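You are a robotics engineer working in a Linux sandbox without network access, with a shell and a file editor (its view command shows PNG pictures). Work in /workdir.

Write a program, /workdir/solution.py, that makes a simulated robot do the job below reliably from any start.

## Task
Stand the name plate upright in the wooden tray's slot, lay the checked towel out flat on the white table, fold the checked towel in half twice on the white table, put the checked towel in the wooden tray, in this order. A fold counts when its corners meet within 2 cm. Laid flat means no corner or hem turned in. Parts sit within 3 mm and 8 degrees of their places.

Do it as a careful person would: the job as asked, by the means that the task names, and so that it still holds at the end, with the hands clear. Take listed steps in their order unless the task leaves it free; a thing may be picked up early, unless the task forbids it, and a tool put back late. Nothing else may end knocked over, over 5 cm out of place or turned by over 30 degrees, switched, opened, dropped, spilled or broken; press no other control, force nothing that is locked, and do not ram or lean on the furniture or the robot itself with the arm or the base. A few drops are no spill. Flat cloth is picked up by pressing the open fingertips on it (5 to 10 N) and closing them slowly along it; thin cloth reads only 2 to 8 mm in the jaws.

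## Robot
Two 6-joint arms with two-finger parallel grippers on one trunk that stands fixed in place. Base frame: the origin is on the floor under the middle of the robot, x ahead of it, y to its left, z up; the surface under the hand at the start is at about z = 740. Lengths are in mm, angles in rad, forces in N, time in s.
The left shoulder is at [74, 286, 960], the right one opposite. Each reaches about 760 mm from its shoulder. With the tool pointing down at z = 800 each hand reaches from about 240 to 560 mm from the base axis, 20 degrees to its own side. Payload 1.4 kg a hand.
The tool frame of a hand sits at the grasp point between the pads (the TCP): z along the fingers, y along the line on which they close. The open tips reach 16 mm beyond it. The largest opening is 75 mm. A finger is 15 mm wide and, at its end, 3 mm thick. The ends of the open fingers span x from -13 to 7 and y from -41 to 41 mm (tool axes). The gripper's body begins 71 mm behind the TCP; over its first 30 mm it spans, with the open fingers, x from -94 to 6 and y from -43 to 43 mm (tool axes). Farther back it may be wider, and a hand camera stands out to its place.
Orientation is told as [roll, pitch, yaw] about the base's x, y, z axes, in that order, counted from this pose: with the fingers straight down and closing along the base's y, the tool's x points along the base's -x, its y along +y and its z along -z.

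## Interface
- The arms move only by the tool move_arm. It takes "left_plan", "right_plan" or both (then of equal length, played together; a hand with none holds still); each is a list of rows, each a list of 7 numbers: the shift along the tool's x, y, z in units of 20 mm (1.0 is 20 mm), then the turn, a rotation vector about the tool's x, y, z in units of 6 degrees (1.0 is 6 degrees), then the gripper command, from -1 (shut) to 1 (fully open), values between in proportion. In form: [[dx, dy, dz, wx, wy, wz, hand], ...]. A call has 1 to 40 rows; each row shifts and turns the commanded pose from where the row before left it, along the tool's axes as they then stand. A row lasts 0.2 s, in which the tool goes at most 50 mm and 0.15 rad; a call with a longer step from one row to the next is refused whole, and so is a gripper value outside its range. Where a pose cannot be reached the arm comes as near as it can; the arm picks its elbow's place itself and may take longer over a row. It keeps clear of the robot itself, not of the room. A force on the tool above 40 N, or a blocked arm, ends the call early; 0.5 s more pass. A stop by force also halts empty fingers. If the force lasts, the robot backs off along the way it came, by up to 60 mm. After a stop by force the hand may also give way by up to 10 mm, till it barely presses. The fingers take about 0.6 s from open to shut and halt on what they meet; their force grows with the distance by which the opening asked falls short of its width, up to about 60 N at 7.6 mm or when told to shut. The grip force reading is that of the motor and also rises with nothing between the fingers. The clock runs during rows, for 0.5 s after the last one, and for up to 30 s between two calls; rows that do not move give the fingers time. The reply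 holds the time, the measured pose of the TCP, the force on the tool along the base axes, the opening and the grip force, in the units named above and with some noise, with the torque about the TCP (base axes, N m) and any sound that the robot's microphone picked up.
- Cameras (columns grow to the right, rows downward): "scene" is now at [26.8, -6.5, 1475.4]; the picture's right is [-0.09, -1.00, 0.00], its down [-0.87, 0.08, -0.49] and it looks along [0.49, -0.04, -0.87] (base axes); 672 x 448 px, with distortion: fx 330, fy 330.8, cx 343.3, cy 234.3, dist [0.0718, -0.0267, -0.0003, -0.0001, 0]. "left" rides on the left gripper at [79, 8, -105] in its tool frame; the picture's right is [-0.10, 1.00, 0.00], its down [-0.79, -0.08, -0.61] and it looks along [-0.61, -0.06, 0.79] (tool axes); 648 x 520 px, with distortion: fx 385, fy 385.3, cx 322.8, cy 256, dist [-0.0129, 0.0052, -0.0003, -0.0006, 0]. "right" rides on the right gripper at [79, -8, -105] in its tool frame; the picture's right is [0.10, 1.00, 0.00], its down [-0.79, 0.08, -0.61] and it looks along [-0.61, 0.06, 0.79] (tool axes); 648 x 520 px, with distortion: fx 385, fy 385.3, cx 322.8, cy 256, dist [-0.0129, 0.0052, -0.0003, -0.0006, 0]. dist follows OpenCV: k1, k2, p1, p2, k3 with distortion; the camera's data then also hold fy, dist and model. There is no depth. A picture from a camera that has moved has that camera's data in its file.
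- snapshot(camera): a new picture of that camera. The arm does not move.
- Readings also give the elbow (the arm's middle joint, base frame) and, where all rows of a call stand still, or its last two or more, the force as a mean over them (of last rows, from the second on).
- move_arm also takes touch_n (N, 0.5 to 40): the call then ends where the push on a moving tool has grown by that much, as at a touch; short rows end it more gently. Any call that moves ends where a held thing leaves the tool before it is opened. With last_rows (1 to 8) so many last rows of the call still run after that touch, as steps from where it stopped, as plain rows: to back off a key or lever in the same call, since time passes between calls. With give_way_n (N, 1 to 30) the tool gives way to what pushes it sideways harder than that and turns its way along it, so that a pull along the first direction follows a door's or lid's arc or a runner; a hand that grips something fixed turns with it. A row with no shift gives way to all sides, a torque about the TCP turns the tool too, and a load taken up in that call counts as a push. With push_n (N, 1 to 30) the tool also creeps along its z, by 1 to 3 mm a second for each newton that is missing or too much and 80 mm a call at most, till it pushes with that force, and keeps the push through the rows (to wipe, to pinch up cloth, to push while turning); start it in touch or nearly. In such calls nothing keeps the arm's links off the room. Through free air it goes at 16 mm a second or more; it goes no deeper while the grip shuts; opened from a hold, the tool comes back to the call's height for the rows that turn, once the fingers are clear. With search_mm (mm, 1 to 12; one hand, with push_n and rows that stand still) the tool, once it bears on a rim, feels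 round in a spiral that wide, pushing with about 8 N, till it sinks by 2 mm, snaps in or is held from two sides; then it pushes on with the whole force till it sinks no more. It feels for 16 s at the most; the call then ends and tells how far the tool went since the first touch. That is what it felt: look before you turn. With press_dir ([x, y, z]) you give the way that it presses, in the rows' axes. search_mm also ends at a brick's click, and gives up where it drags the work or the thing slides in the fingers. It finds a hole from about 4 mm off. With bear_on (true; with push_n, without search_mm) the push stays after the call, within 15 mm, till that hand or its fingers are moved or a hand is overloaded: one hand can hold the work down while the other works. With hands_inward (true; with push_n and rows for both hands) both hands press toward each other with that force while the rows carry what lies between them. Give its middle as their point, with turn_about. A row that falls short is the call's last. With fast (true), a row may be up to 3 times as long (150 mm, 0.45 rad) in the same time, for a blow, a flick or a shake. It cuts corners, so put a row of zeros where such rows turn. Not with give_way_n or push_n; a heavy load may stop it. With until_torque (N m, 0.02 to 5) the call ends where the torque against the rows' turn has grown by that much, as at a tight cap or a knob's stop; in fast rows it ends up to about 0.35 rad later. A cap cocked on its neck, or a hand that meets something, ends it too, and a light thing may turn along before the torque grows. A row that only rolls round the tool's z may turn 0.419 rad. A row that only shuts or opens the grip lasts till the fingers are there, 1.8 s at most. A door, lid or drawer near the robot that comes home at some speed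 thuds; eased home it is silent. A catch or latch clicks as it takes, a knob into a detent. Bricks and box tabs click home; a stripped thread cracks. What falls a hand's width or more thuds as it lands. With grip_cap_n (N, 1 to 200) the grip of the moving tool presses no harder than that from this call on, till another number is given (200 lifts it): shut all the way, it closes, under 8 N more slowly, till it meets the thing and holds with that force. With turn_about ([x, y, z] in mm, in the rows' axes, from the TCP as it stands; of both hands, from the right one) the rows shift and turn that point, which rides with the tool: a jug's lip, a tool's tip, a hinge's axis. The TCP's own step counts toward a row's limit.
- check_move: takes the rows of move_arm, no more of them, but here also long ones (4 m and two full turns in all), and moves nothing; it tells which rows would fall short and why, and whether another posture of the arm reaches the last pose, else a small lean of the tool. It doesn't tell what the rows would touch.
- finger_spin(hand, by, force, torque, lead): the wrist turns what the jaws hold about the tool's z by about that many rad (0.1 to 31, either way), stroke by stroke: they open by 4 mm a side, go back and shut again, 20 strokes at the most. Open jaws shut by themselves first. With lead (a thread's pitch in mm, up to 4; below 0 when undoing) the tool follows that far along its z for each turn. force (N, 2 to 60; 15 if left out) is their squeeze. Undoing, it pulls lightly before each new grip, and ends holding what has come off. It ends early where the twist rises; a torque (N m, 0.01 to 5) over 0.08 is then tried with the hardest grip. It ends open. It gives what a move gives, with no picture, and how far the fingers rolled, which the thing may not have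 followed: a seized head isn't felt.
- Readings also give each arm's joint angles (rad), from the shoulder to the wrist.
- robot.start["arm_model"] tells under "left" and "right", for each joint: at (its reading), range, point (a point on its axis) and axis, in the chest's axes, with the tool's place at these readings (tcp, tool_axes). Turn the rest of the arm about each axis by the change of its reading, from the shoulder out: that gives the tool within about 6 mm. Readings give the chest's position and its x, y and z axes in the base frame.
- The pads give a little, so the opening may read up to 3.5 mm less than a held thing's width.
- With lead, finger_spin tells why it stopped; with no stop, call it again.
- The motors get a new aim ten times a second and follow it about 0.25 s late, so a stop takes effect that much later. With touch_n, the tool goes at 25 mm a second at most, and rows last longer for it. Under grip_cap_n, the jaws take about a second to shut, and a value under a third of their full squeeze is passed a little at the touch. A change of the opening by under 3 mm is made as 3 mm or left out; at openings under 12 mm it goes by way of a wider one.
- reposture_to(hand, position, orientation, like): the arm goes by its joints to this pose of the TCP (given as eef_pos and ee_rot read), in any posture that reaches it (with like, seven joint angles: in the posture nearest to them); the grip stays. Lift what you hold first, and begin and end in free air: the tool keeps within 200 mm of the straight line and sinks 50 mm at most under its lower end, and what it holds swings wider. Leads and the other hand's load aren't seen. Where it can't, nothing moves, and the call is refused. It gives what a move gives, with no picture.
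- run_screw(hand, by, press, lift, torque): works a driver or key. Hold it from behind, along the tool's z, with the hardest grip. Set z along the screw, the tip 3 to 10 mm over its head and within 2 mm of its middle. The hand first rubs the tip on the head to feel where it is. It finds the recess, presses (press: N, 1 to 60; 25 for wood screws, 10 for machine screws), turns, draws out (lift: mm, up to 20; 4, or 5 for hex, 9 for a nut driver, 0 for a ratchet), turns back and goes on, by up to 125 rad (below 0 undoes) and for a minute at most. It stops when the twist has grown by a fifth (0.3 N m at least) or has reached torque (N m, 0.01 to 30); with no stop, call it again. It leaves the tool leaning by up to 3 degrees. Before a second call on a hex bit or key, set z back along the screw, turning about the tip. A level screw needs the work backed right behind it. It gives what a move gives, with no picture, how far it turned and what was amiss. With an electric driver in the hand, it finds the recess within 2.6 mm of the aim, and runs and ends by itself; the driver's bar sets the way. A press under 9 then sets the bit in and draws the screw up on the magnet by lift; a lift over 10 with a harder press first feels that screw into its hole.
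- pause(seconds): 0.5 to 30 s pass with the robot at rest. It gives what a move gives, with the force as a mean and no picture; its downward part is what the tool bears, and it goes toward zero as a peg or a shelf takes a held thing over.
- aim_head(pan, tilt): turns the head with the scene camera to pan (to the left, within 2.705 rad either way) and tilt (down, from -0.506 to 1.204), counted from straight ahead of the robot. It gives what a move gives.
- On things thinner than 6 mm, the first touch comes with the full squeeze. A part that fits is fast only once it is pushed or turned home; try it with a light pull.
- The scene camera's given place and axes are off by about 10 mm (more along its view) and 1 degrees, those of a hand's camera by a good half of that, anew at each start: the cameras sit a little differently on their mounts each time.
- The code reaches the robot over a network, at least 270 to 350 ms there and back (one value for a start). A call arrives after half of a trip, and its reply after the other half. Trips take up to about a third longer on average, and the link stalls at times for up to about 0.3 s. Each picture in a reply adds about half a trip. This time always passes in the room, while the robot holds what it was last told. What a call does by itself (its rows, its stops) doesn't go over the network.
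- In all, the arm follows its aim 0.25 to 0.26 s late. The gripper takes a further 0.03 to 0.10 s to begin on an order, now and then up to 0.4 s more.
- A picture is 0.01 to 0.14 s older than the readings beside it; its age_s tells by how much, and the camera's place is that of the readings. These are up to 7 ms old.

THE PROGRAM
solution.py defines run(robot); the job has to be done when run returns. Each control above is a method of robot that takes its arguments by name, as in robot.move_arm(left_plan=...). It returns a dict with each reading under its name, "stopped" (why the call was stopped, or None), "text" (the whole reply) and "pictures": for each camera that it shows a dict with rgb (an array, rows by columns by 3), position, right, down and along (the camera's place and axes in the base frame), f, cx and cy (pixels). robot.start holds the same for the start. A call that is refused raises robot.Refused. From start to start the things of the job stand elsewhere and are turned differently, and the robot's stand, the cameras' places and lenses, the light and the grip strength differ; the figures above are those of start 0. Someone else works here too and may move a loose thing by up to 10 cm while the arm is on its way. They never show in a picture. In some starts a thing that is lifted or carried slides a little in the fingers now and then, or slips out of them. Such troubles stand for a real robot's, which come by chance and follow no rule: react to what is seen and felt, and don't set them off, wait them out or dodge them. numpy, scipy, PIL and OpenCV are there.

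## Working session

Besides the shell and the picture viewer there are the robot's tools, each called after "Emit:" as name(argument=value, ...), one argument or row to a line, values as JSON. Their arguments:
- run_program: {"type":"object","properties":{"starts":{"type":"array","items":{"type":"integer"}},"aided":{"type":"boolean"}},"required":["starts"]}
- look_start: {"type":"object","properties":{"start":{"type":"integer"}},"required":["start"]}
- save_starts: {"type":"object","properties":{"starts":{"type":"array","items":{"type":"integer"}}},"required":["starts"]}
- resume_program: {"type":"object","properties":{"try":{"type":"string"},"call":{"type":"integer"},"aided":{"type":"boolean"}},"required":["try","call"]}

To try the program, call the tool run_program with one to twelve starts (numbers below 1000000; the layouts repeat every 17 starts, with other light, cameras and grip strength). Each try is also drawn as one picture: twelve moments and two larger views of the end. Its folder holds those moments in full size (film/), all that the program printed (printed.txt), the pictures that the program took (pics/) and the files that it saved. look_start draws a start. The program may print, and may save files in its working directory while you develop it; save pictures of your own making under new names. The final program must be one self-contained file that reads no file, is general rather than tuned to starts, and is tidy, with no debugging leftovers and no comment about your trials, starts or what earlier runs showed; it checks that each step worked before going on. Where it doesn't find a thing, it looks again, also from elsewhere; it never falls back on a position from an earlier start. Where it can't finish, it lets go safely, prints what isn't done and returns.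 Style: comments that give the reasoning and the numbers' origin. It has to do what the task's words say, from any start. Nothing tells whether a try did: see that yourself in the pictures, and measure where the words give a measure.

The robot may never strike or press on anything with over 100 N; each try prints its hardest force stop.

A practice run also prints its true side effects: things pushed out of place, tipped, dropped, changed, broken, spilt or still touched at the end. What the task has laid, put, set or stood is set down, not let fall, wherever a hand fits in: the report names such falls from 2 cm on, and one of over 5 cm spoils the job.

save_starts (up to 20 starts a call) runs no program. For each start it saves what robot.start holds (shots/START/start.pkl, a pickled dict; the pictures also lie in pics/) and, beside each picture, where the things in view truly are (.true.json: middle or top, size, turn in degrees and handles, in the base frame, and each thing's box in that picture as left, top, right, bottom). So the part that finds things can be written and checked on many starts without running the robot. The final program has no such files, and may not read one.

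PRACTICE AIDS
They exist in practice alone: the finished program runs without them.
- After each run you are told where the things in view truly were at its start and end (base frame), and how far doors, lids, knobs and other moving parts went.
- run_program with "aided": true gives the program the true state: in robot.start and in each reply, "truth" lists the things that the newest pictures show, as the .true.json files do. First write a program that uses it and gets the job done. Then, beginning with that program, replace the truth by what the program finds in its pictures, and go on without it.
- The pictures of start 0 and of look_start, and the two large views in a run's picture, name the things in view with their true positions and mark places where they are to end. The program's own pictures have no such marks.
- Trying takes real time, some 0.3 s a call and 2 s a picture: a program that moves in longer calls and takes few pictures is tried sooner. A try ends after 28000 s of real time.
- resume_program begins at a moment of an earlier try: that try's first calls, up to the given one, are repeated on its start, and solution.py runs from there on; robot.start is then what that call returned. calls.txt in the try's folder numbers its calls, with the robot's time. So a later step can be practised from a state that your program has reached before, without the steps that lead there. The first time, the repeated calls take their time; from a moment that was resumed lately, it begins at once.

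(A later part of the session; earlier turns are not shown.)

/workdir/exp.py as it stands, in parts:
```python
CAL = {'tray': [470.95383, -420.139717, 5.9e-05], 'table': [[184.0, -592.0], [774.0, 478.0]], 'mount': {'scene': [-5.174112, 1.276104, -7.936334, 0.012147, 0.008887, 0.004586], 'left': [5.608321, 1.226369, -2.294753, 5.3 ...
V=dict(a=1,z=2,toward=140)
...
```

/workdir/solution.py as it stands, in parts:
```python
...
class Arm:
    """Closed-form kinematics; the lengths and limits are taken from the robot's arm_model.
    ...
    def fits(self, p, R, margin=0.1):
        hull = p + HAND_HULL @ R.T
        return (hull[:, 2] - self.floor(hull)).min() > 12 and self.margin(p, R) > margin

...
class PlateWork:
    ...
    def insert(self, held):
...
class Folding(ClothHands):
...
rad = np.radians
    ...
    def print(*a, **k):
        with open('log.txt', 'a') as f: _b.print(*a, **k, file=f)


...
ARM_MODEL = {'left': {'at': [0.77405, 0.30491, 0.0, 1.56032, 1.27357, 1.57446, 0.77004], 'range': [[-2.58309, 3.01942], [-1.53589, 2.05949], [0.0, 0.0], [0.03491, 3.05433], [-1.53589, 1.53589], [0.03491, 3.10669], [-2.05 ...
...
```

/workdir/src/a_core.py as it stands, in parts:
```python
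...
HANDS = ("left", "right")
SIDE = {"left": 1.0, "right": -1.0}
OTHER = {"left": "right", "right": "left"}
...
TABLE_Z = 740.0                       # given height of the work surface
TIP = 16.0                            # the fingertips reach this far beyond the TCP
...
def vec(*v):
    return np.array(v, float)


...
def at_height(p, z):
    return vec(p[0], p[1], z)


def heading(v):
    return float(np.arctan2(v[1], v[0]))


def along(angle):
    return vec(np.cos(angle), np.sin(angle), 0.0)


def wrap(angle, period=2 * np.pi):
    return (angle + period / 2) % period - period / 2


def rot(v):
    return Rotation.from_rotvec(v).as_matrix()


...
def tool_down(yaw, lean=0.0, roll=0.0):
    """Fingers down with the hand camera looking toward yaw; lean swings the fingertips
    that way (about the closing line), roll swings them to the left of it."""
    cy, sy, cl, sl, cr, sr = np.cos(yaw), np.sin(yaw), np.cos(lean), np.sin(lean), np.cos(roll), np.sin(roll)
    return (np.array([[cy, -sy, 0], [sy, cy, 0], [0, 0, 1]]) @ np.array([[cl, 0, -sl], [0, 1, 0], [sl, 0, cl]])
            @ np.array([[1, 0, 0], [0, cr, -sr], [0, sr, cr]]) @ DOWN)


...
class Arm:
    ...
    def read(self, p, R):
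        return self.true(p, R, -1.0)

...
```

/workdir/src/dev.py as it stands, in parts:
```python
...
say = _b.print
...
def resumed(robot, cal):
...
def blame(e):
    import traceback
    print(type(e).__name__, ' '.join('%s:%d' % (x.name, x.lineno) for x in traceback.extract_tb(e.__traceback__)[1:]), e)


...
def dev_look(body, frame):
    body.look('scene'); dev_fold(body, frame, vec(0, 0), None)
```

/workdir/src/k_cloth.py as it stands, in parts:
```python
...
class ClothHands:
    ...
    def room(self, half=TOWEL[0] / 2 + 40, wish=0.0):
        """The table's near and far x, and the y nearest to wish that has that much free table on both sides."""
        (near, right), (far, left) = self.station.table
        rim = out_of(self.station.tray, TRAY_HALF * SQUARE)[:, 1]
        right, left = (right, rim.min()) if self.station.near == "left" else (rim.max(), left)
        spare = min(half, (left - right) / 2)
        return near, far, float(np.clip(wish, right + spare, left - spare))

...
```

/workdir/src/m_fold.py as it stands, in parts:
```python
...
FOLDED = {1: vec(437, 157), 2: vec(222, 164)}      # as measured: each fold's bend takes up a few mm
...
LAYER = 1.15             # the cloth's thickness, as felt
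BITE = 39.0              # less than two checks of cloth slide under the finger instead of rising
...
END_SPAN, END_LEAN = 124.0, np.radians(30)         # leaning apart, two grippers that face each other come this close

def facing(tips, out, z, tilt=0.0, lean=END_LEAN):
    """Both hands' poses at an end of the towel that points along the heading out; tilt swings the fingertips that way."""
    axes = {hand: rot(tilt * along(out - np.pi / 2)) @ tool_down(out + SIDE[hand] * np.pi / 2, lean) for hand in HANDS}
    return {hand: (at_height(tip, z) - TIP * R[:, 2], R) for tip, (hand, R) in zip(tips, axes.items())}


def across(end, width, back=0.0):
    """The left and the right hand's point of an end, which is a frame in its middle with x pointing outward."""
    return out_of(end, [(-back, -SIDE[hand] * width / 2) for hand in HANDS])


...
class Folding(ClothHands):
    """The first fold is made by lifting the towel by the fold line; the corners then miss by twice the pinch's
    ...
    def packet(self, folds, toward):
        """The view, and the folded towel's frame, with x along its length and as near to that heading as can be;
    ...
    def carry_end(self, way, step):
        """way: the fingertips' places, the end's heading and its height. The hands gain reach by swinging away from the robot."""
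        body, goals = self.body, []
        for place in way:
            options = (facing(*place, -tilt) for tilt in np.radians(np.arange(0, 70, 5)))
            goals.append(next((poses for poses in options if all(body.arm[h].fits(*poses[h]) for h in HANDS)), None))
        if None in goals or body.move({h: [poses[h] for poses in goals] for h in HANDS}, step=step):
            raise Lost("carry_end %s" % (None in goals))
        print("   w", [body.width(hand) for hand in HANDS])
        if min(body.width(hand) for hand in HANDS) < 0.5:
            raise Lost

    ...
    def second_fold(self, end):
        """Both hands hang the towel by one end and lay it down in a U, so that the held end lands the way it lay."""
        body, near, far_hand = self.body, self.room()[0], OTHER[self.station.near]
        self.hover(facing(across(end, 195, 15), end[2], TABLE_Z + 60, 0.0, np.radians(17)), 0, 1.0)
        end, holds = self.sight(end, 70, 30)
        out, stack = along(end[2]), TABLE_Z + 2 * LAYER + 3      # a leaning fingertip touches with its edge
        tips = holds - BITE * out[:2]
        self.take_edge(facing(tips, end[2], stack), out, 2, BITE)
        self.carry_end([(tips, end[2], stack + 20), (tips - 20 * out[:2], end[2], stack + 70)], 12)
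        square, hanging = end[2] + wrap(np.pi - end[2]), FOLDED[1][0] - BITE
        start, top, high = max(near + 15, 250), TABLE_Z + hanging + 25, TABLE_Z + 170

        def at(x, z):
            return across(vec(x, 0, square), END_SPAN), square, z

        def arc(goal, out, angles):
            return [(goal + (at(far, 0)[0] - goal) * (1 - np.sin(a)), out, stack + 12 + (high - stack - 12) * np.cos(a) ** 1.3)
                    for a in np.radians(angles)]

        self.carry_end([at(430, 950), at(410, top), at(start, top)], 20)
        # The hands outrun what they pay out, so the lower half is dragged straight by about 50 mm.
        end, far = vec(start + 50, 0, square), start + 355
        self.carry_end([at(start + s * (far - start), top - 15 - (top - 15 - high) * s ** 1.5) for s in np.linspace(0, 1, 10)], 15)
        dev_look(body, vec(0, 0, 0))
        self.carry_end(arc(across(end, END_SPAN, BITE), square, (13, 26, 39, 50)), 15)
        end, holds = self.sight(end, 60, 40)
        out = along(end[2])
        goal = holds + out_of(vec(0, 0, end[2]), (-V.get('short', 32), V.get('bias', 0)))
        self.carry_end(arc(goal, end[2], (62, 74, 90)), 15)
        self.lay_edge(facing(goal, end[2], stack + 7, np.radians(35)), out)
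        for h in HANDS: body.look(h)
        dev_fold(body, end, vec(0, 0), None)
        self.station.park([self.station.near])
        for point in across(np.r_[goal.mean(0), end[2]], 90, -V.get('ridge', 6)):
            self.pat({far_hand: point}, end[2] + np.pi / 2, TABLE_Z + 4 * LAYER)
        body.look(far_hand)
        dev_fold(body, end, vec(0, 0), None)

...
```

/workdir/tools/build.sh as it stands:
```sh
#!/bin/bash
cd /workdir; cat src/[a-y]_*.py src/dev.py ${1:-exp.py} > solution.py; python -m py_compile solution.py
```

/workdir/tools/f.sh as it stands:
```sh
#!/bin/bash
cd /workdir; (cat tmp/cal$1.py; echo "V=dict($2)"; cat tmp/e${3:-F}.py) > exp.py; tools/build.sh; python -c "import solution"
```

```bash
cd /workdir; sed -n '/^def run/,$p' runs/089_start5/solution.py | head -70; tail -5 runs/089_start5/calls.txt
```

```text
def run(robot):
    r,s=resumed(robot,CAL); f=Folding(s); b=s.body; bite=38; span=V.get('span',116); lean=rad(30); O=vec(0,0,0)
    try:
        L=437-bite; A=np.pi; x0=V.get('x0',240); x1=V.get('x1',610); z1=V.get('z1',170); f.holds=dict.fromkeys(HANDS,0.0)
        pair_go(f,[(vec(420,0,950),A),(vec(400,0,740+L+25),A),(vec(x0,0,740+L+25),A)],span,lean); b.jaws(HANDS,-1.0,rows=1,rest=4); dev_look(b,O)
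        way=[vec(x0+s*(x1-x0),0,740+z1+(L+10-z1)*(1-s**V.get('pw',1.5))) for s in np.linspace(0,1,10)]
        for part in (way[:4],way[4:7],way[7:]):
            pair_go(f,[(w,A) for w in part],span,lean,V.get('step',15)); dev_look(b,O); say(part[-1])
        high=way[-1]
        c=np.array(r.thing('checked towel')['own_corners']); low=c[np.argsort(c[:,2])[:2]].mean(0); say('low',low)
        goal=vec(low[0]+V.get('short',32),low[1]-78,740+12)
        arc=[(goal + (high - goal) * (1 - np.sin(a), 1 - np.sin(a), np.cos(a) ** 1.3),A) for a in np.linspace(0, 1.57, 8)]
        pair_go(f,arc[:6],span,lean,15); b.look('left'); b.look('right'); dev_fold(b,O,vec(0,0),None)
        pair_release(f,goal,span,lean)
        f.packet(2)
    except Exception as e: blame(e); say('not done', repr(e))
    say(V,''.join(l for l in open('log.txt') if 'offset' not in l and 'level' not in l)[-2500:])
193 416.6 s move_arm
194 416.9 s snapshot
195 417.4 s snapshot
196 422.0 s move_arm
197 422.3 s snapshot
```

```bash
cd /workdir; python - <<'E'
s=open('src/m_fold.py').read()
a=s.index('def facing'); b=s.index('def across')
s=s[:a]+'''def facing(tips, out, z, slant=0.0, tilt=0.0, lean=END_LEAN):
    """Both hands' poses at an end of the towel that points along the heading out. slant raises
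    the left hand and lowers the right one; tilt swings the fingertips outward."""
    middle, turn, poses = at_height(tips.mean(0), z), rot(-slant * along(out)), {}
    for hand, tip in zip(HANDS, tips):
        R = rot(tilt * along(out - np.pi / 2)) @ turn @ tool_down(out + SIDE[hand] * np.pi / 2, lean)
        poses[hand] = middle + turn @ (at_height(tip, z) - middle) - TIP * R[:, 2], R
    return poses


'''+s[b:]
s=s.replace("facing(*place, -tilt)","facing(*place, tilt=-tilt)").replace("0.0, np.radians(17))","lean=np.radians(17))").replace("stack + 7, np.radians(35))","stack + 7, tilt=np.radians(35))")
a=s.index("        self.carry_end([(tips, end[2], stack + 20)"); b=s.index("        def arc(")
s=s[:a]+'''        self.lay_in_u(end, tips)

    def lay_in_u(self, end, tips):
        body, near, far_hand = self.body, self.room()[0], OTHER[self.station.near]
        out, stack = along(end[2]), TABLE_Z + 2 * LAYER + 3
        self.carry_end([(tips, end[2], stack + 20), (tips - 20 * out[:2], end[2], stack + 70)], 12)
        square, hanging = end[2] + wrap(np.pi - end[2]), FOLDED[1][0] - BITE
        start, top, high, slant = max(near + 15, 250), TABLE_Z + hanging + 25, TABLE_Z + 170, np.radians(V.get('slant', 20))

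        def at(x, z, slant=0.0, yaw=None):
            aside = (z - TABLE_Z) * np.tan(slant) * V.get('ka', 1) * along(slant - np.pi / 2)
            yaw = square + V.get('ky', 1) * slant if yaw is None else yaw
            return across(vec(x + aside[0], aside[1], yaw), END_SPAN), yaw, z, slant

'''+s[b:]
a=s.index("        self.carry_end([at(430, 950)"); b=s.index("        self.carry_end(arc(across(end, END_SPAN, BITE)")
s=s[:a]+'''        self.carry_end([at(430, 950, slant / 2, end[2]), at(400, top, slant, square)], 20)
        self.carry_end([at(start, top, slant)], 20)
        dev_look(body, vec(0, 0, 0))
        # The hands outrun what they pay out, so the lower half is dragged straight by about 50 mm.
        end, far = vec(start + 50, 0, square), start + 355
        way = [at(start + s * (far - start), top - 15 - (top - 15 - high) * s ** 1.5, slant * min(1, V.get('ks', 2) * (1 - s))) for s in np.linspace(0, 1, 10)]
        for part in (way[:4], way[4:7], way[7:]) if V.get('trace') else [way]:
            self.carry_end(part, 15)
            dev_look(body, vec(0, 0, 0))
        if V.get('stop'): return
'''+s[b:]
open('src/m_fold.py','w').write(s)
E
cat > tmp/eF2.py <<'E'
def run(robot):
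    r,s=resumed(robot,CAL); f=Folding(s); b=s.body
    try:
        tips=np.array([b.tip(h)[:2] for h in HANDS]); end=np.r_[tips.mean(0),heading(tips[0]-tips[1])+np.pi/2]
        f.lay_in_u(end,across(end,END_SPAN))
        if not V.get('stop'): f.packet(2,0.0)
    except Exception as e: blame(e); say('not done', repr(e))
    say(V,''.join(l for l in open('log.txt') if 'offset' not in l and 'level' not in l and 'FOLD [0' not in l and ' w [' not in l)[-4500:])
E
sed -n 166,171p runs/103_start5/calls.txt; tools/f.sh 57_5 "trace=1,stop=1" F2
```

```text
166 370.2 s move_arm
167 371.5 s move_arm
168 372.5 s move_arm
169 375.8 s move_arm
170 378.5 s move_arm
171 385.0 s move_arm
```

Emit:
resume_program(
  try="103_start5",
  call=169,
  aided=true,
)

```text
start 5: the program ran to its end; ended at 380 s after 2 calls; force stops 0; side effects: linen towel is still touched; picture: runs/104_start5/film.png
truly, at the start (base frame, mm): name plate middle [238.0, -357.0, 768.0], turned -58.0 degrees; checked towel middle [447.0, 238.0, 759.0], its own corners [[408.0, 245.0, 741.0], [339.0, 164.0, 770.0], [445.0, 144.0, 741.0], [608.0, 287.0, 741.0]], 30% lying open; white table top [480.0, -55.0, 740.0], turned -90.0 degrees; linen tray top [470.0, -420.0, 746.0], turned -90.0 degrees; wooden tray middle [461.0, -420.0, 755.0], turned -90.0 degrees
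truly, at the end (base frame, mm): name plate middle [238.0, -357.0, 768.0], turned -58.0 degrees; checked towel middle [501.0, 134.0, 752.0], its own corners [[422.0, -29.0, 803.0], [417.0, -22.0, 799.0], [709.0, 224.0, 741.0], [707.0, 218.0, 743.0]], 45% lying open; wooden tray middle [461.0, -420.0, 755.0], turned -90.0 degrees
not done Lost('carry_end True')
{'trace': 1, 'stop': 1} #2 422,-29,62 417,-22,58 709,224,0 707,218,2 | 329,89,820 w2.7 416,-21,816 w3.9
Lost lay_in_u:2101 carry_end:2030 carry_end True
```

```bash
cd /workdir; cat > tmp/q5.py <<'E'
import sys; sys.path.insert(0,'/workdir'); sys.path.insert(0,'/workdir/tools')
from solution import *
arm={h:Arm(ARM_MODEL[h],vec(0,0,960)) for h in HANDS}
for h in HANDS: arm[h].error=np.array(CAL['error'][h])
def test(x,y,z,yaw,sl):
    for t in np.arange(0,95,5):
        P=facing(across(vec(x,y,rad(yaw)),END_SPAN),rad(yaw),z,rad(sl),-rad(t))
        if all(arm[h].fits(*P[h]) for h in HANDS): return '%3d'%t
    return '  -'
for z in (950,1050,1163):
  for sl in (0,20):
    for yaw in (180,200,220):
        print(z,sl,yaw,' | '.join(' '.join(test(x,y,z,yaw,sl) for x in (250,300,350,400,450,500,550)) for y in (0,-70,-140)))
E
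python tmp/q5.py
```

```text
950 0 180   0   0   0   0   0   0  15 |   0   0   0   0   0  10  20 |   0   0   0   0   5  20  30
950 0 200   0   0   0   0   5  15  25 |   0   0   0   0   5  15  20 |   0   0   0   5  10  15  25
950 0 220   0   0   5  15  20  55  60 |   0   5  70  75  75  75  75 |   -   -   -   -  85  85  85
950 20 180   0   0   0   5  10  15  25 |   0   0   5  10  15  25  35 |   0  10  15  20  30  40  45
950 20 200   0   0   0   0   5  15  30 |   0   0   0  10  20  50  55 |   -   -   -  85  85  80  80
950 20 220   0   -   -   -   -   -  85 |   -   -   -   -   -   -   - |   -   -   -   -   -   -   -
1050 0 180   0   0   0   5  10  15  25 |   0   0   5   5  15  25  35 |  10  10  10  15  25  35  40
1050 0 200   5  10  10  15  20  25  35 |  10  15  15  20  20  25  35 |  25  20  20  25  25  35  45
1050 0 220  15  20  25  25  30  55  60 |  25  65  70  75  75  75  75 |   -   -   -   -  85  85  85
1050 20 180  20  20  20  20  25  30  40 |  25  25  25  30  35  40  50 |  35  35  35  40  50  55  60
1050 20 200   -  30  25  30  30  35  45 |   -  60  45  40  45  55  60 |   -   -   -  85  85  80  80
1050 20 220   -   -   -   -   -   -  85 |   -   -   -   -   -   -   - |   -   -   -   -   -   -   -
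1163 0 180  25  25  25  30  30  40  45 |  30  25  25  30  40  45  50 |  35  35  35  40  50  55  60
1163 0 200  35  30  30  35  40  45  50 |  40  35  35  35  40  50  55 |  55  50  50  55  55  60  70
1163 0 220   -   -  55  45  50  55  65 |   -   -  80  75  75  75  75 |   -   -   -   -  85  85  90
1163 20 180  55  50  45  45  45  50  60 |  60  55  50  55  55  60  65 |  65  65  65  65  70  70  80
1163 20 200   -   -  65  60  60  60  65 |   -   -  80  70  70  75  80 |   -   -   -  85  85  85   -
1163 20 220   -   -   -   -   -   -  85 |   -   -   -   -   -   -   - |   -   -   -   -   -   -   -
```

```bash
cd /workdir; sed -i 's/R = rot(tilt \* along(out - np.pi \/ 2)) @ turn @ tool_down/R = turn @ rot(tilt * along(out - np.pi \/ 2)) @ tool_down/; s/np.arange(0, 70, 5)/np.arange(0, 80, 5)/' src/m_fold.py; sed -i 's/at(430, 950, slant \/ 2, end\[2\])/at(430, 950, 0, square)/' src/m_fold.py; tools/f.sh 57_5 "trace=1,stop=1,ky=0,ka=0.3" F2; python tmp/q5.py | grep " 20 [12][80]0"
```

```text
950 20 180   0   0   0   5  10  15  25 |   0   0   5  10  15  25  35 |   0  10  15  20  30  40  45
950 20 200   0   0   0   0   5  15  25 |   0   0   0  10  20  30  40 |  50  40  35  35  40  50  55
1050 20 180  20  20  20  25  25  30  40 |  25  25  25  30  35  40  50 |  35  35  35  40  45  50  60
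1050 20 200  35  25  25  25  30  35  45 |  50  40  35  35  40  50  55 |  65  55  50  55  60  65  70
1163 20 180  50  45  45  45  50  55  60 |  55  50  50  50  55  60  65 |  60  60  60  60  65  70  75
1163 20 200  85  65  60  55  55  60  65 |  85  70  65  65  65  70  75 |  85  80  75  75  75  80  85
```

Emit:
resume_program(
  try="103_start5",
  call=169,
  aided=true,
)

```text
start 5: the program ran to its end; ended at 399 s after 11 calls; force stops 0; side effects: linen towel is still touched; picture: runs/105_start5/film.png
truly, at the start (base frame, mm): name plate middle [238.0, -357.0, 768.0], turned -58.0 degrees; checked towel middle [447.0, 238.0, 759.0], its own corners [[408.0, 245.0, 741.0], [339.0, 164.0, 770.0], [445.0, 144.0, 741.0], [608.0, 287.0, 741.0]], 30% lying open; white table top [480.0, -55.0, 740.0], turned -90.0 degrees; linen tray top [470.0, -420.0, 746.0], turned -90.0 degrees; wooden tray middle [461.0, -420.0, 755.0], turned -90.0 degrees
truly, at the end (base frame, mm): name plate middle [238.0, -357.0, 768.0], turned -58.0 degrees; checked towel middle [491.0, 10.0, 784.0], its own corners [[595.0, -78.0, 900.0], [596.0, -70.0, 896.0], [277.0, 6.0, 741.0], [293.0, -22.0, 741.0]], 35% lying open; white table top [480.0, -55.0, 740.0], turned -90.0 degrees; wooden tray middle [461.0, -420.0, 755.0], turned -90.0 degrees
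{'trace': 1, 'stop': 1, 'ky': 0, 'ka': 0.3} #2 423,-29,63 417,-23,59 709,224,0 707,218,2 | 329,89,820 w2.7 416,-22,818 w3.9
#3 405,-111,384 408,-103,383 425,-2,0 421,-8,1 | 413,13,1179 w2.3 402,-105,1129 w3.5
#4 252,-109,386 256,-101,386 276,22,0 253,-14,5 | 265,9,1183 w2.3 252,-105,1133 w3.5
#6 369,-108,321 371,-100,321 266,27,0 277,-8,0 | 380,21,1122 w2.3 368,-103,1071 w3.5
#8 480,-93,248 481,-84,246 276,13,0 293,-20,0 | 489,45,1031 w2.3 480,-87,1000 w3.5
#10 595,-78,159 596,-71,155 277,6,0 293,-22,0 | 597,70,905 w2.3 593,-69,909 w3.5
```

```bash
cd /workdir && wc -l src/*.py && cat src/m_fold.py
```

```text
   391 src/a_core.py
   163 src/b_tray.py
   154 src/c_plate.py
   282 src/d_towel.py
   101 src/dev.py
   311 src/j_job.py
   278 src/k_cloth.py
   289 src/l_flat.py
   298 src/m_fold.py
  2267 total


# ---------------------------------------------------------------- steps 3 and 4: folding, and into the tray

FOLDED = {1: vec(437, 157), 2: vec(222, 164)}      # as measured: each fold's bend takes up a few mm
HALF = FOLDED[1][1] / 2
LAYER = 1.15             # the cloth's thickness, as felt
BITE = 39.0              # less than two checks of cloth slide under the finger instead of rising
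GAP = 11.0               # the outer finger comes down this far beyond the hems

END_SPAN, END_LEAN = 124.0, np.radians(30)         # leaning apart, two grippers that face each other come this close


def facing(tips, out, z, slant=0.0, tilt=0.0, lean=END_LEAN):
    """Both hands' poses at an end of the towel that points along the heading out. slant raises
    the left hand and lowers the right one; tilt swings the fingertips outward."""
    middle, turn, poses = at_height(tips.mean(0), z), rot(-slant * along(out)), {}
    for hand, tip in zip(HANDS, tips):
        R = turn @ rot(tilt * along(out - np.pi / 2)) @ tool_down(out + SIDE[hand] * np.pi / 2, lean)
        poses[hand] = middle + turn @ (at_height(tip, z) - middle) - TIP * R[:, 2], R
    return poses


def across(end, width, back=0.0):
    """The left and the right hand's point of an end, which is a frame in its middle with x pointing outward."""
    return out_of(end, [(-back, -SIDE[hand] * width / 2) for hand in HANDS])


def jaw_pose(tip, R, out, width):
    """The pose in which the inner one of two fingertips, that far apart, is at tip."""
    return tip + width / 2 * R[:, 1] * np.sign(R[:, 1] @ out) - TIP * R[:, 2], R


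class Folding(ClothHands):
    """The first fold is made by lifting the towel by the fold line; the corners then miss by twice the pinch's
    error. A pinch doesn't take several layers surely, so from then on the towel is held by its edges."""

    def run(self, folds=0):
        side = SIDE[self.station.near]
        for _ in range(14):
            try:
                if folds == 0:
                    self.fold_along(Flattening(self.station).run(), TOWEL[1] / 2, 1, max(self.room()[0] + 240, 480), -side * 180)
                    folds, toward = 1, side * np.pi / 2
                    continue
                top, frame = self.packet(folds, toward if folds == 1 else 0.0)
                if frame is None:
                    folds = 0
                elif folds == 1:
                    toward = side * np.radians(140)
                    folds += self.fold_across(top, frame)
                elif self.stow(top, frame):
                    return
            except Lost as lost:
                blame(lost)
                self.put_down()
        raise Trouble("the towel is not folded")

    def packet(self, folds, toward):
        """The view, and the folded towel's frame, with x along its length and as near to that heading as can be;
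        None for the frame if the size is wrong."""
        top = self.look()
        sheets = top.sheets()
        if not sheets:
            return top, None
        frame, size = sheets[0].outline()
        if size[0] < size[1]:
            frame, size = frame + (0, 0, np.pi / 2), size[::-1]
        frame[2] = toward + wrap(frame[2] - toward, np.pi)
        dev_fold(self.body, frame, size, sheets[0])
        return top, frame if (np.abs(size - FOLDED[folds]) < 22).all() else None

    def slide(self, frame, goal, places, width):
        """Moves the towel from frame to goal under fingertips that press on these places of it. Cloth
        holds better on cloth than on the table, so the layers stay as they are."""
        body, ways = self.body, {}
        for hand, place in places.items():
            steps = [frame + s * (goal - frame) for s in np.linspace(0, 1, 7)]
            ahead = self.azimuth(hand, out_of(steps[3], place))
            yaw = ahead + wrap(steps[3][2] + np.pi / 2 - ahead, np.pi if len(places) > 1 else 1e-6) - steps[3][2]
            ways[hand] = [body.arm[hand].reach(at_height(out_of(step, place), TABLE_Z + 3), yaw + step[2], 0.0, True, 40) for step in steps]
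            if not all(ways[hand]):
                raise OutOfReach
        pressed = {h: [self.pressed(h, *pose, 6) for pose in way] for h, way in ways.items()}
        self.hover({h: way[0] for h, way in ways.items()}, 45, opening(width))
        body.move({h: [(way[0][0] + 12 * UP, way[0][1]), pressed[h][0]] for h, way in ways.items()}, step=9, rest=1)
        if width:                # it takes both fingertips to turn the towel with one hand
            self.level(places)
        body.move({h: [(p, R @ way[0][1].T @ body.aim(h)[1]) for p, R in way] for h, way in pressed.items()}, step=12)
        body.move({h: (way[-1][0] + 60 * UP, way[-1][1]) for h, way in ways.items()}, step=14)

    def sight(self, end, back, slack):
        """Each hand's camera finds the corner on its side. Returns the end's frame, and where the fingertips hold it."""
        views = {hand: Top(self.body.look(hand), self.station.table, self.station.tray) for hand in HANDS}
        for reach in (slack, 18):
            turns = [wrap(close.grain(point) - end[2], np.pi / 2) for point, close in zip(across(end, 100, 25), views.values())]
            end, corners = end + (0, 0, np.mean(turns)), []
            for hand, close in views.items():
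                sides = np.sort(-SIDE[hand] * vec(HALF - 45 - reach / 2, HALF + reach + 8))
                box = close.extent(end, (-back, sides[0]), (reach + 8, sides[1]))
                if box is None:
                    raise Lost
                corners.append(vec(box[1, 0], box[int(SIDE[hand] < 0), 1]))
            shift, run, corners = np.mean(corners, 0), corners[1] - corners[0], out_of(end, corners)
            print("   end", shift, run, np.degrees(turns), *corners)
            if np.abs(shift).max() > reach + 4 or abs(run[0]) > 25 or abs(run[1] - 2 * HALF) > 25:
                raise Lost
            end = np.r_[corners.mean(0), end[2]]
        dev_fold(self.body, end, run, None)
        return end, corners + across(end, END_SPAN - 2 * HALF) - end[:2]

    def take_edge(self, poses, out, layers, bite):
        """poses: where each hand's inner finger pins all layers. The outer one comes along the table and pushes their edges
        up against it. Till they have all begun to rise, the hand rolls so that this finger stays down."""
        body, wide = self.body, bite + GAP

        def rolled(R, width):
            return rot(np.arcsin(layers * LAYER / (max(width, bite - 20) + 3)) * np.cross(UP, out)) @ R

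        def at(height):
            return {h: jaw_pose(p + TIP * R[:, 2] + height * UP, rolled(R, wide), out, wide)
                    for h, (p, R) in poses.items()}

        body.move(at(25), step=15, grip=opening(wide), rest=1)
        self.press(at(0), 2.5)
        strokes = {}
        for hand, (_, upright) in poses.items():
            p, R = body.aim(hand)
            pin, R = p - jaw_pose(np.zeros(3), R, out, wide)[0], rolled(np.eye(3), wide).T @ R
            strokes[hand] = [(*jaw_pose(pin, rolled(R, width), out, width), opening(width)) for width in np.r_[wide - 5:0:-5, 0, 0, 0]]
            self.holds[hand] = heading(-out) - yaw_of(upright)
        if body.play(strokes):
            body.jaws(poses, -1.0, rows=2)
        print("#%d edge" % body.robot.n, [(h[0], body.width(h), body.tip(h) - p - TIP * R[:, 2]) for h, (p, R) in poses.items()])

    def lay_edge(self, poses, out):
        """Lets go at these poses. Only the outer finger moves, and the cloth springs after it."""
        body = self.body
        body.move(poses, step=10, rest=1)
        tips = {hand: body.tip(hand) for hand in poses}
        body.play({h: [(*jaw_pose(p + TIP * R[:, 2], R, out, width), opening(width + body.width(h))) for width in (0, 5, 10, 15, 20, 24, 24)]
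                   for h, (p, R) in poses.items()})
        self.holds.clear()
        body.move({h: (body.aim(h)[0] - 45 * R[:, 2] + 15 * UP, R) for h, (_, R) in poses.items()}, step=12)
        print("   laid", [(tips[h] - p - TIP * R[:, 2]) for h, (p, R) in poses.items()])
        return tips

    def pat(self, points, ridge, z):
        """Presses the ridges that the grips have left, with the fingertips in line with them."""
        poses = {hand: self.pinch_pose(hand, Spot(point, ridge, self.azimuth(hand, point)), 30) for hand, point in points.items()}
        ways = {h: [(p + (z - TABLE_Z + height) * UP, R) for height in (45, 20, -12, -12, 45)] for h, (p, R) in poses.items()}
        self.body.move({hand: way[0] for hand, way in ways.items()}, by_joints=True, grip=opening(V.get('pw', 36)))
        self.body.move({hand: way[1:] for hand, way in ways.items()}, step=10)

    def carry_end(self, way, step):
        """way: the fingertips' places, the end's heading and its height. The hands gain reach by swinging away from the robot."""
        body, goals = self.body, []
        for place in way:
            options = (facing(*place, tilt=-tilt) for tilt in np.radians(np.arange(0, 80, 5)))
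            goals.append(next((poses for poses in options if all(body.arm[h].fits(*poses[h]) for h in HANDS)), None))
        if None in goals or body.move({h: [poses[h] for poses in goals] for h in HANDS}, step=step):
            raise Lost("carry_end %s" % (None in goals))
        print("   w", [body.width(hand) for hand in HANDS])
        if min(body.width(hand) for hand in HANDS) < 0.5:
            raise Lost

    def turn_end(self, frame):
        """Brings an end of the towel, once folded, to where both hands reach it. Returns its frame if it is there already."""
        side = SIDE[self.station.near]
        end = np.r_[out_of(frame, (FOLDED[1][0] / 2, 0)), frame[2]]
        goal = vec(max(self.room()[0] + 105, 325), side * 10, side * np.radians(145))
        if abs(wrap(end[2] - goal[2])) < 0.25 and norm(end[:2] - goal[:2]) < 45:
            return end
        self.slide(end, goal, {self.station.near: (-55, 0), OTHER[self.station.near]: (-265, 0)}, 0)

    def first_fold(self, sheet):
        """The hands lift the towel by its middle line. An old crease can draw a pleat a row aside, which would put the corners
        35 mm apart. So each hand counts the stripes on both flanks, and tries again farther in if they are uneven."""
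        body, inset = self.body, V.get('inset1', 31)
        spots = line_spots(sheet, TOWEL[1] / 2, inset)
        inked = np.diff(sheet.pattern(vec((10, TOWEL[1] / 2 - 10), (10, TOWEL[1] / 2 + 10))))[0] * CHECK / 2

        def middle(close, spot, gathered):
            """How far the middle line lies from the spot, when that much cloth is drawn in from each side."""
            frame, sides = np.r_[spot.point, spot.closing], np.sort(np.sin(spot.inward - spot.closing) * vec(-10, 50))
            flanks = [close.stripe(frame, (x - 40, sides[0]), (x + 40, sides[1])) - inked + np.sign(x) * gathered
                      for x in (-40 - 1.75 * gathered, 40 + 1.75 * gathered)]
            print("   flanks", wrap(np.array(flanks), 40))
            return np.angle(np.exp(1j * np.pi * np.array(flanks) / CHECK).sum()) * CHECK / np.pi

        shifts, views = self.match(spots, sheet.top)
        spots, errors = {hand: shifted(spot, shifts[hand]) for hand, spot in spots.items()}, dict.fromkeys(HANDS, 0.0)
        for move in (18, 18, -54, 0):
            spots = {h: shifted(spot, (middle(views[h], spot, 3) + 0.25 * errors[h]) * along(spot.closing)[:2]) for h, spot in spots.items()}
            self.pinch(spots, 2.5)
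            spots = {hand: spot._replace(point=body.tip(hand)[:2]) for hand, spot in spots.items()}
            errors = {h: middle(Top(body.look(h), self.station.table, self.station.tray), spot, 20) for h, spot in spots.items()}
            print("   errors", errors)
            spots = {h: shifted(spot, move * along(spot.inward)[:2]) for h, spot in spots.items() if abs(errors[h]) > V.get('even', 6)}
            if not spots or not move:
                break
            self.let_go(list(spots))
            views = self.peer(spots, 30)
        span = norm(body.tip("left") - body.tip("right")) + 12
        self.lay_doubled(TOWEL[1] / 2, span, V.get('way', -1), V.get('end', max(self.room()[0] + 60, 340)), -SIDE[self.station.near] * V.get('aside', 150))

    def second_fold(self, end):
        """Both hands hang the towel by one end and lay it down in a U, so that the held end lands the way it lay."""
        body, near, far_hand = self.body, self.room()[0], OTHER[self.station.near]
        self.hover(facing(across(end, 195, 15), end[2], TABLE_Z + 60, lean=np.radians(17)), 0, 1.0)
        end, holds = self.sight(end, 70, 30)
        out, stack = along(end[2]), TABLE_Z + 2 * LAYER + 3      # a leaning fingertip touches with its edge
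        tips = holds - BITE * out[:2]
        self.take_edge(facing(tips, end[2], stack), out, 2, BITE)
        self.lay_in_u(end, tips)

    def lay_in_u(self, end, tips):
        body, near, far_hand = self.body, self.room()[0], OTHER[self.station.near]
        out, stack = along(end[2]), TABLE_Z + 2 * LAYER + 3
        self.carry_end([(tips, end[2], stack + 20), (tips - 20 * out[:2], end[2], stack + 70)], 12)
        square, hanging = end[2] + wrap(np.pi - end[2]), FOLDED[1][0] - BITE
        start, top, high, slant = max(near + 15, 250), TABLE_Z + hanging + 25, TABLE_Z + 170, np.radians(V.get('slant', 20))

        def at(x, z, slant=0.0, yaw=None):
            aside = (z - TABLE_Z) * np.tan(slant) * V.get('ka', 1) * along(slant - np.pi / 2)
            yaw = square + V.get('ky', 1) * slant if yaw is None else yaw
            return across(vec(x + aside[0], aside[1], yaw), END_SPAN), yaw, z, slant

        def arc(goal, out, angles):
            return [(goal + (at(far, 0)[0] - goal) * (1 - np.sin(a)), out, stack + 12 + (high - stack - 12) * np.cos(a) ** 1.3)
                    for a in np.radians(angles)]

        self.carry_end([at(430, 950, 0, square), at(400, top, slant, square)], 20)
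        self.carry_end([at(start, top, slant)], 20)
        dev_look(body, vec(0, 0, 0))
        # The hands outrun what they pay out, so the lower half is dragged straight by about 50 mm.
        end, far = vec(start + 50, 0, square), start + 355
        way = [at(start + s * (far - start), top - 15 - (top - 15 - high) * s ** 1.5, slant * min(1, V.get('ks', 2) * (1 - s))) for s in np.linspace(0, 1, 10)]
        for part in (way[:4], way[4:7], way[7:]) if V.get('trace') else [way]:
            self.carry_end(part, 15)
            dev_look(body, vec(0, 0, 0))
        if V.get('stop'): return
        self.carry_end(arc(across(end, END_SPAN, BITE), square, (13, 26, 39, 50)), 15)
        end, holds = self.sight(end, 60, 40)
        out = along(end[2])
        goal = holds + out_of(vec(0, 0, end[2]), (-V.get('short', 32), V.get('bias', 0)))
        self.carry_end(arc(goal, end[2], (62, 74, 90)), 15)
        self.lay_edge(facing(goal, end[2], stack + 7, tilt=np.radians(35)), out)
        for h in HANDS: body.look(h)
        dev_fold(body, end, vec(0, 0), None)
        self.station.park([self.station.near])
        for point in across(np.r_[goal.mean(0), end[2]], 90, -V.get('ridge', 6)):
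            self.pat({far_hand: point}, end[2] + np.pi / 2, TABLE_Z + 4 * LAYER)
        body.look(far_hand)
        dev_fold(body, end, vec(0, 0), None)

    def stow(self, top, frame):
        """Hanging free, the layers would fan out. So the hand on the tray's side lifts only the closed edge
        that faces the tray, and draws the towel in over the rim. Returns whether it has done so."""
        body, hand, tray = self.body, self.station.near, self.station.tray
        side, bite = SIDE[hand], V.get('bite', 46)
        place = into(tray, frame)
        goal = np.r_[out_of(tray, (V.get('gx', 5), -side * (TRAY_HALF[1] + HALF + 60))), tray[2]]
        if abs(place[0] - V.get('gx', 5)) > 14 or not 40 < -side * place[1] - TRAY_HALF[1] - HALF < 110 or abs(frame[2] - tray[2]) > 0.08:
            self.slide(frame, goal, {hand: (0, 0)}, 70)
            return False
        edge = np.r_[out_of(frame, (V.get('v', 0), side * FOLDED[2][1] / 2)), frame[2] + side * np.pi / 2]
        shifts, views = self.match({hand: Spot(edge[:2], edge[2], frame[2])}, top)
        edge[:2] += shifts[hand]
        box = views[hand].extent(edge, (-50, -35), (30, 35))
        if box is None:
            raise Lost
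        edge[:2] = out_of(edge, (box[1, 0], 0))
        dev_fold(body, edge, box[1], None)
        out, pin = along(edge[2]), np.r_[out_of(edge, (-bite, 0)), TABLE_Z + 4 * LAYER]
        p, upright = self.pinch_pose(hand, Spot(pin[:2], edge[2], frame[2]), 10)
        self.take_edge({hand: (p + 4 * LAYER * UP, upright)}, out, 4, bite)

        def pose(point, z, tilt):
            R = rot(np.radians(tilt) * np.cross(UP, out)) @ upright
            return at_height(point, z) - TIP * R[:, 2], R

        body.move({hand: [pose(pin, TABLE_Z + 18, 0), pose(pin, TABLE_Z + 45, 15)]}, step=12)
        close = Top(body.look(hand), self.station.table, self.station.tray)
        left = close.at(out_of(edge, cells((-12, -10), (-4, 10)) * RES)).mean()
        print("   left %.2f w %.1f" % (left, body.width(hand)))
        dev_fold(body, edge, vec(0, 0), None)
        h, roll = V.get('h', 68), V.get('roll', 35)
        way = [out_of(tray, (into(tray, pin)[0], side * y)) for y in (-TRAY_HALF[1] - 70, -70, 10, HALF - bite / 2 + V.get('more', 12))]
        body.move({hand: [pose(way[0], TABLE_Z + h, roll), pose(way[1], TABLE_Z + h, roll)]}, step=12)
        body.look(hand); dev_look(body, tray)
        body.move({hand: [pose(way[2], TABLE_Z + h * 0.75, roll), pose(way[3], RIM_Z, roll * 0.7)]}, step=12)
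        body.look(hand); dev_fold(body, tray, vec(0, 0), None)
        self.lay_edge({hand: pose(way[3], TRAY_FLOOR + 8, 0)}, out)
        body.look(hand)
        self.look()
        dev_fold(body, tray, vec(0, 0), None)
        return True
```

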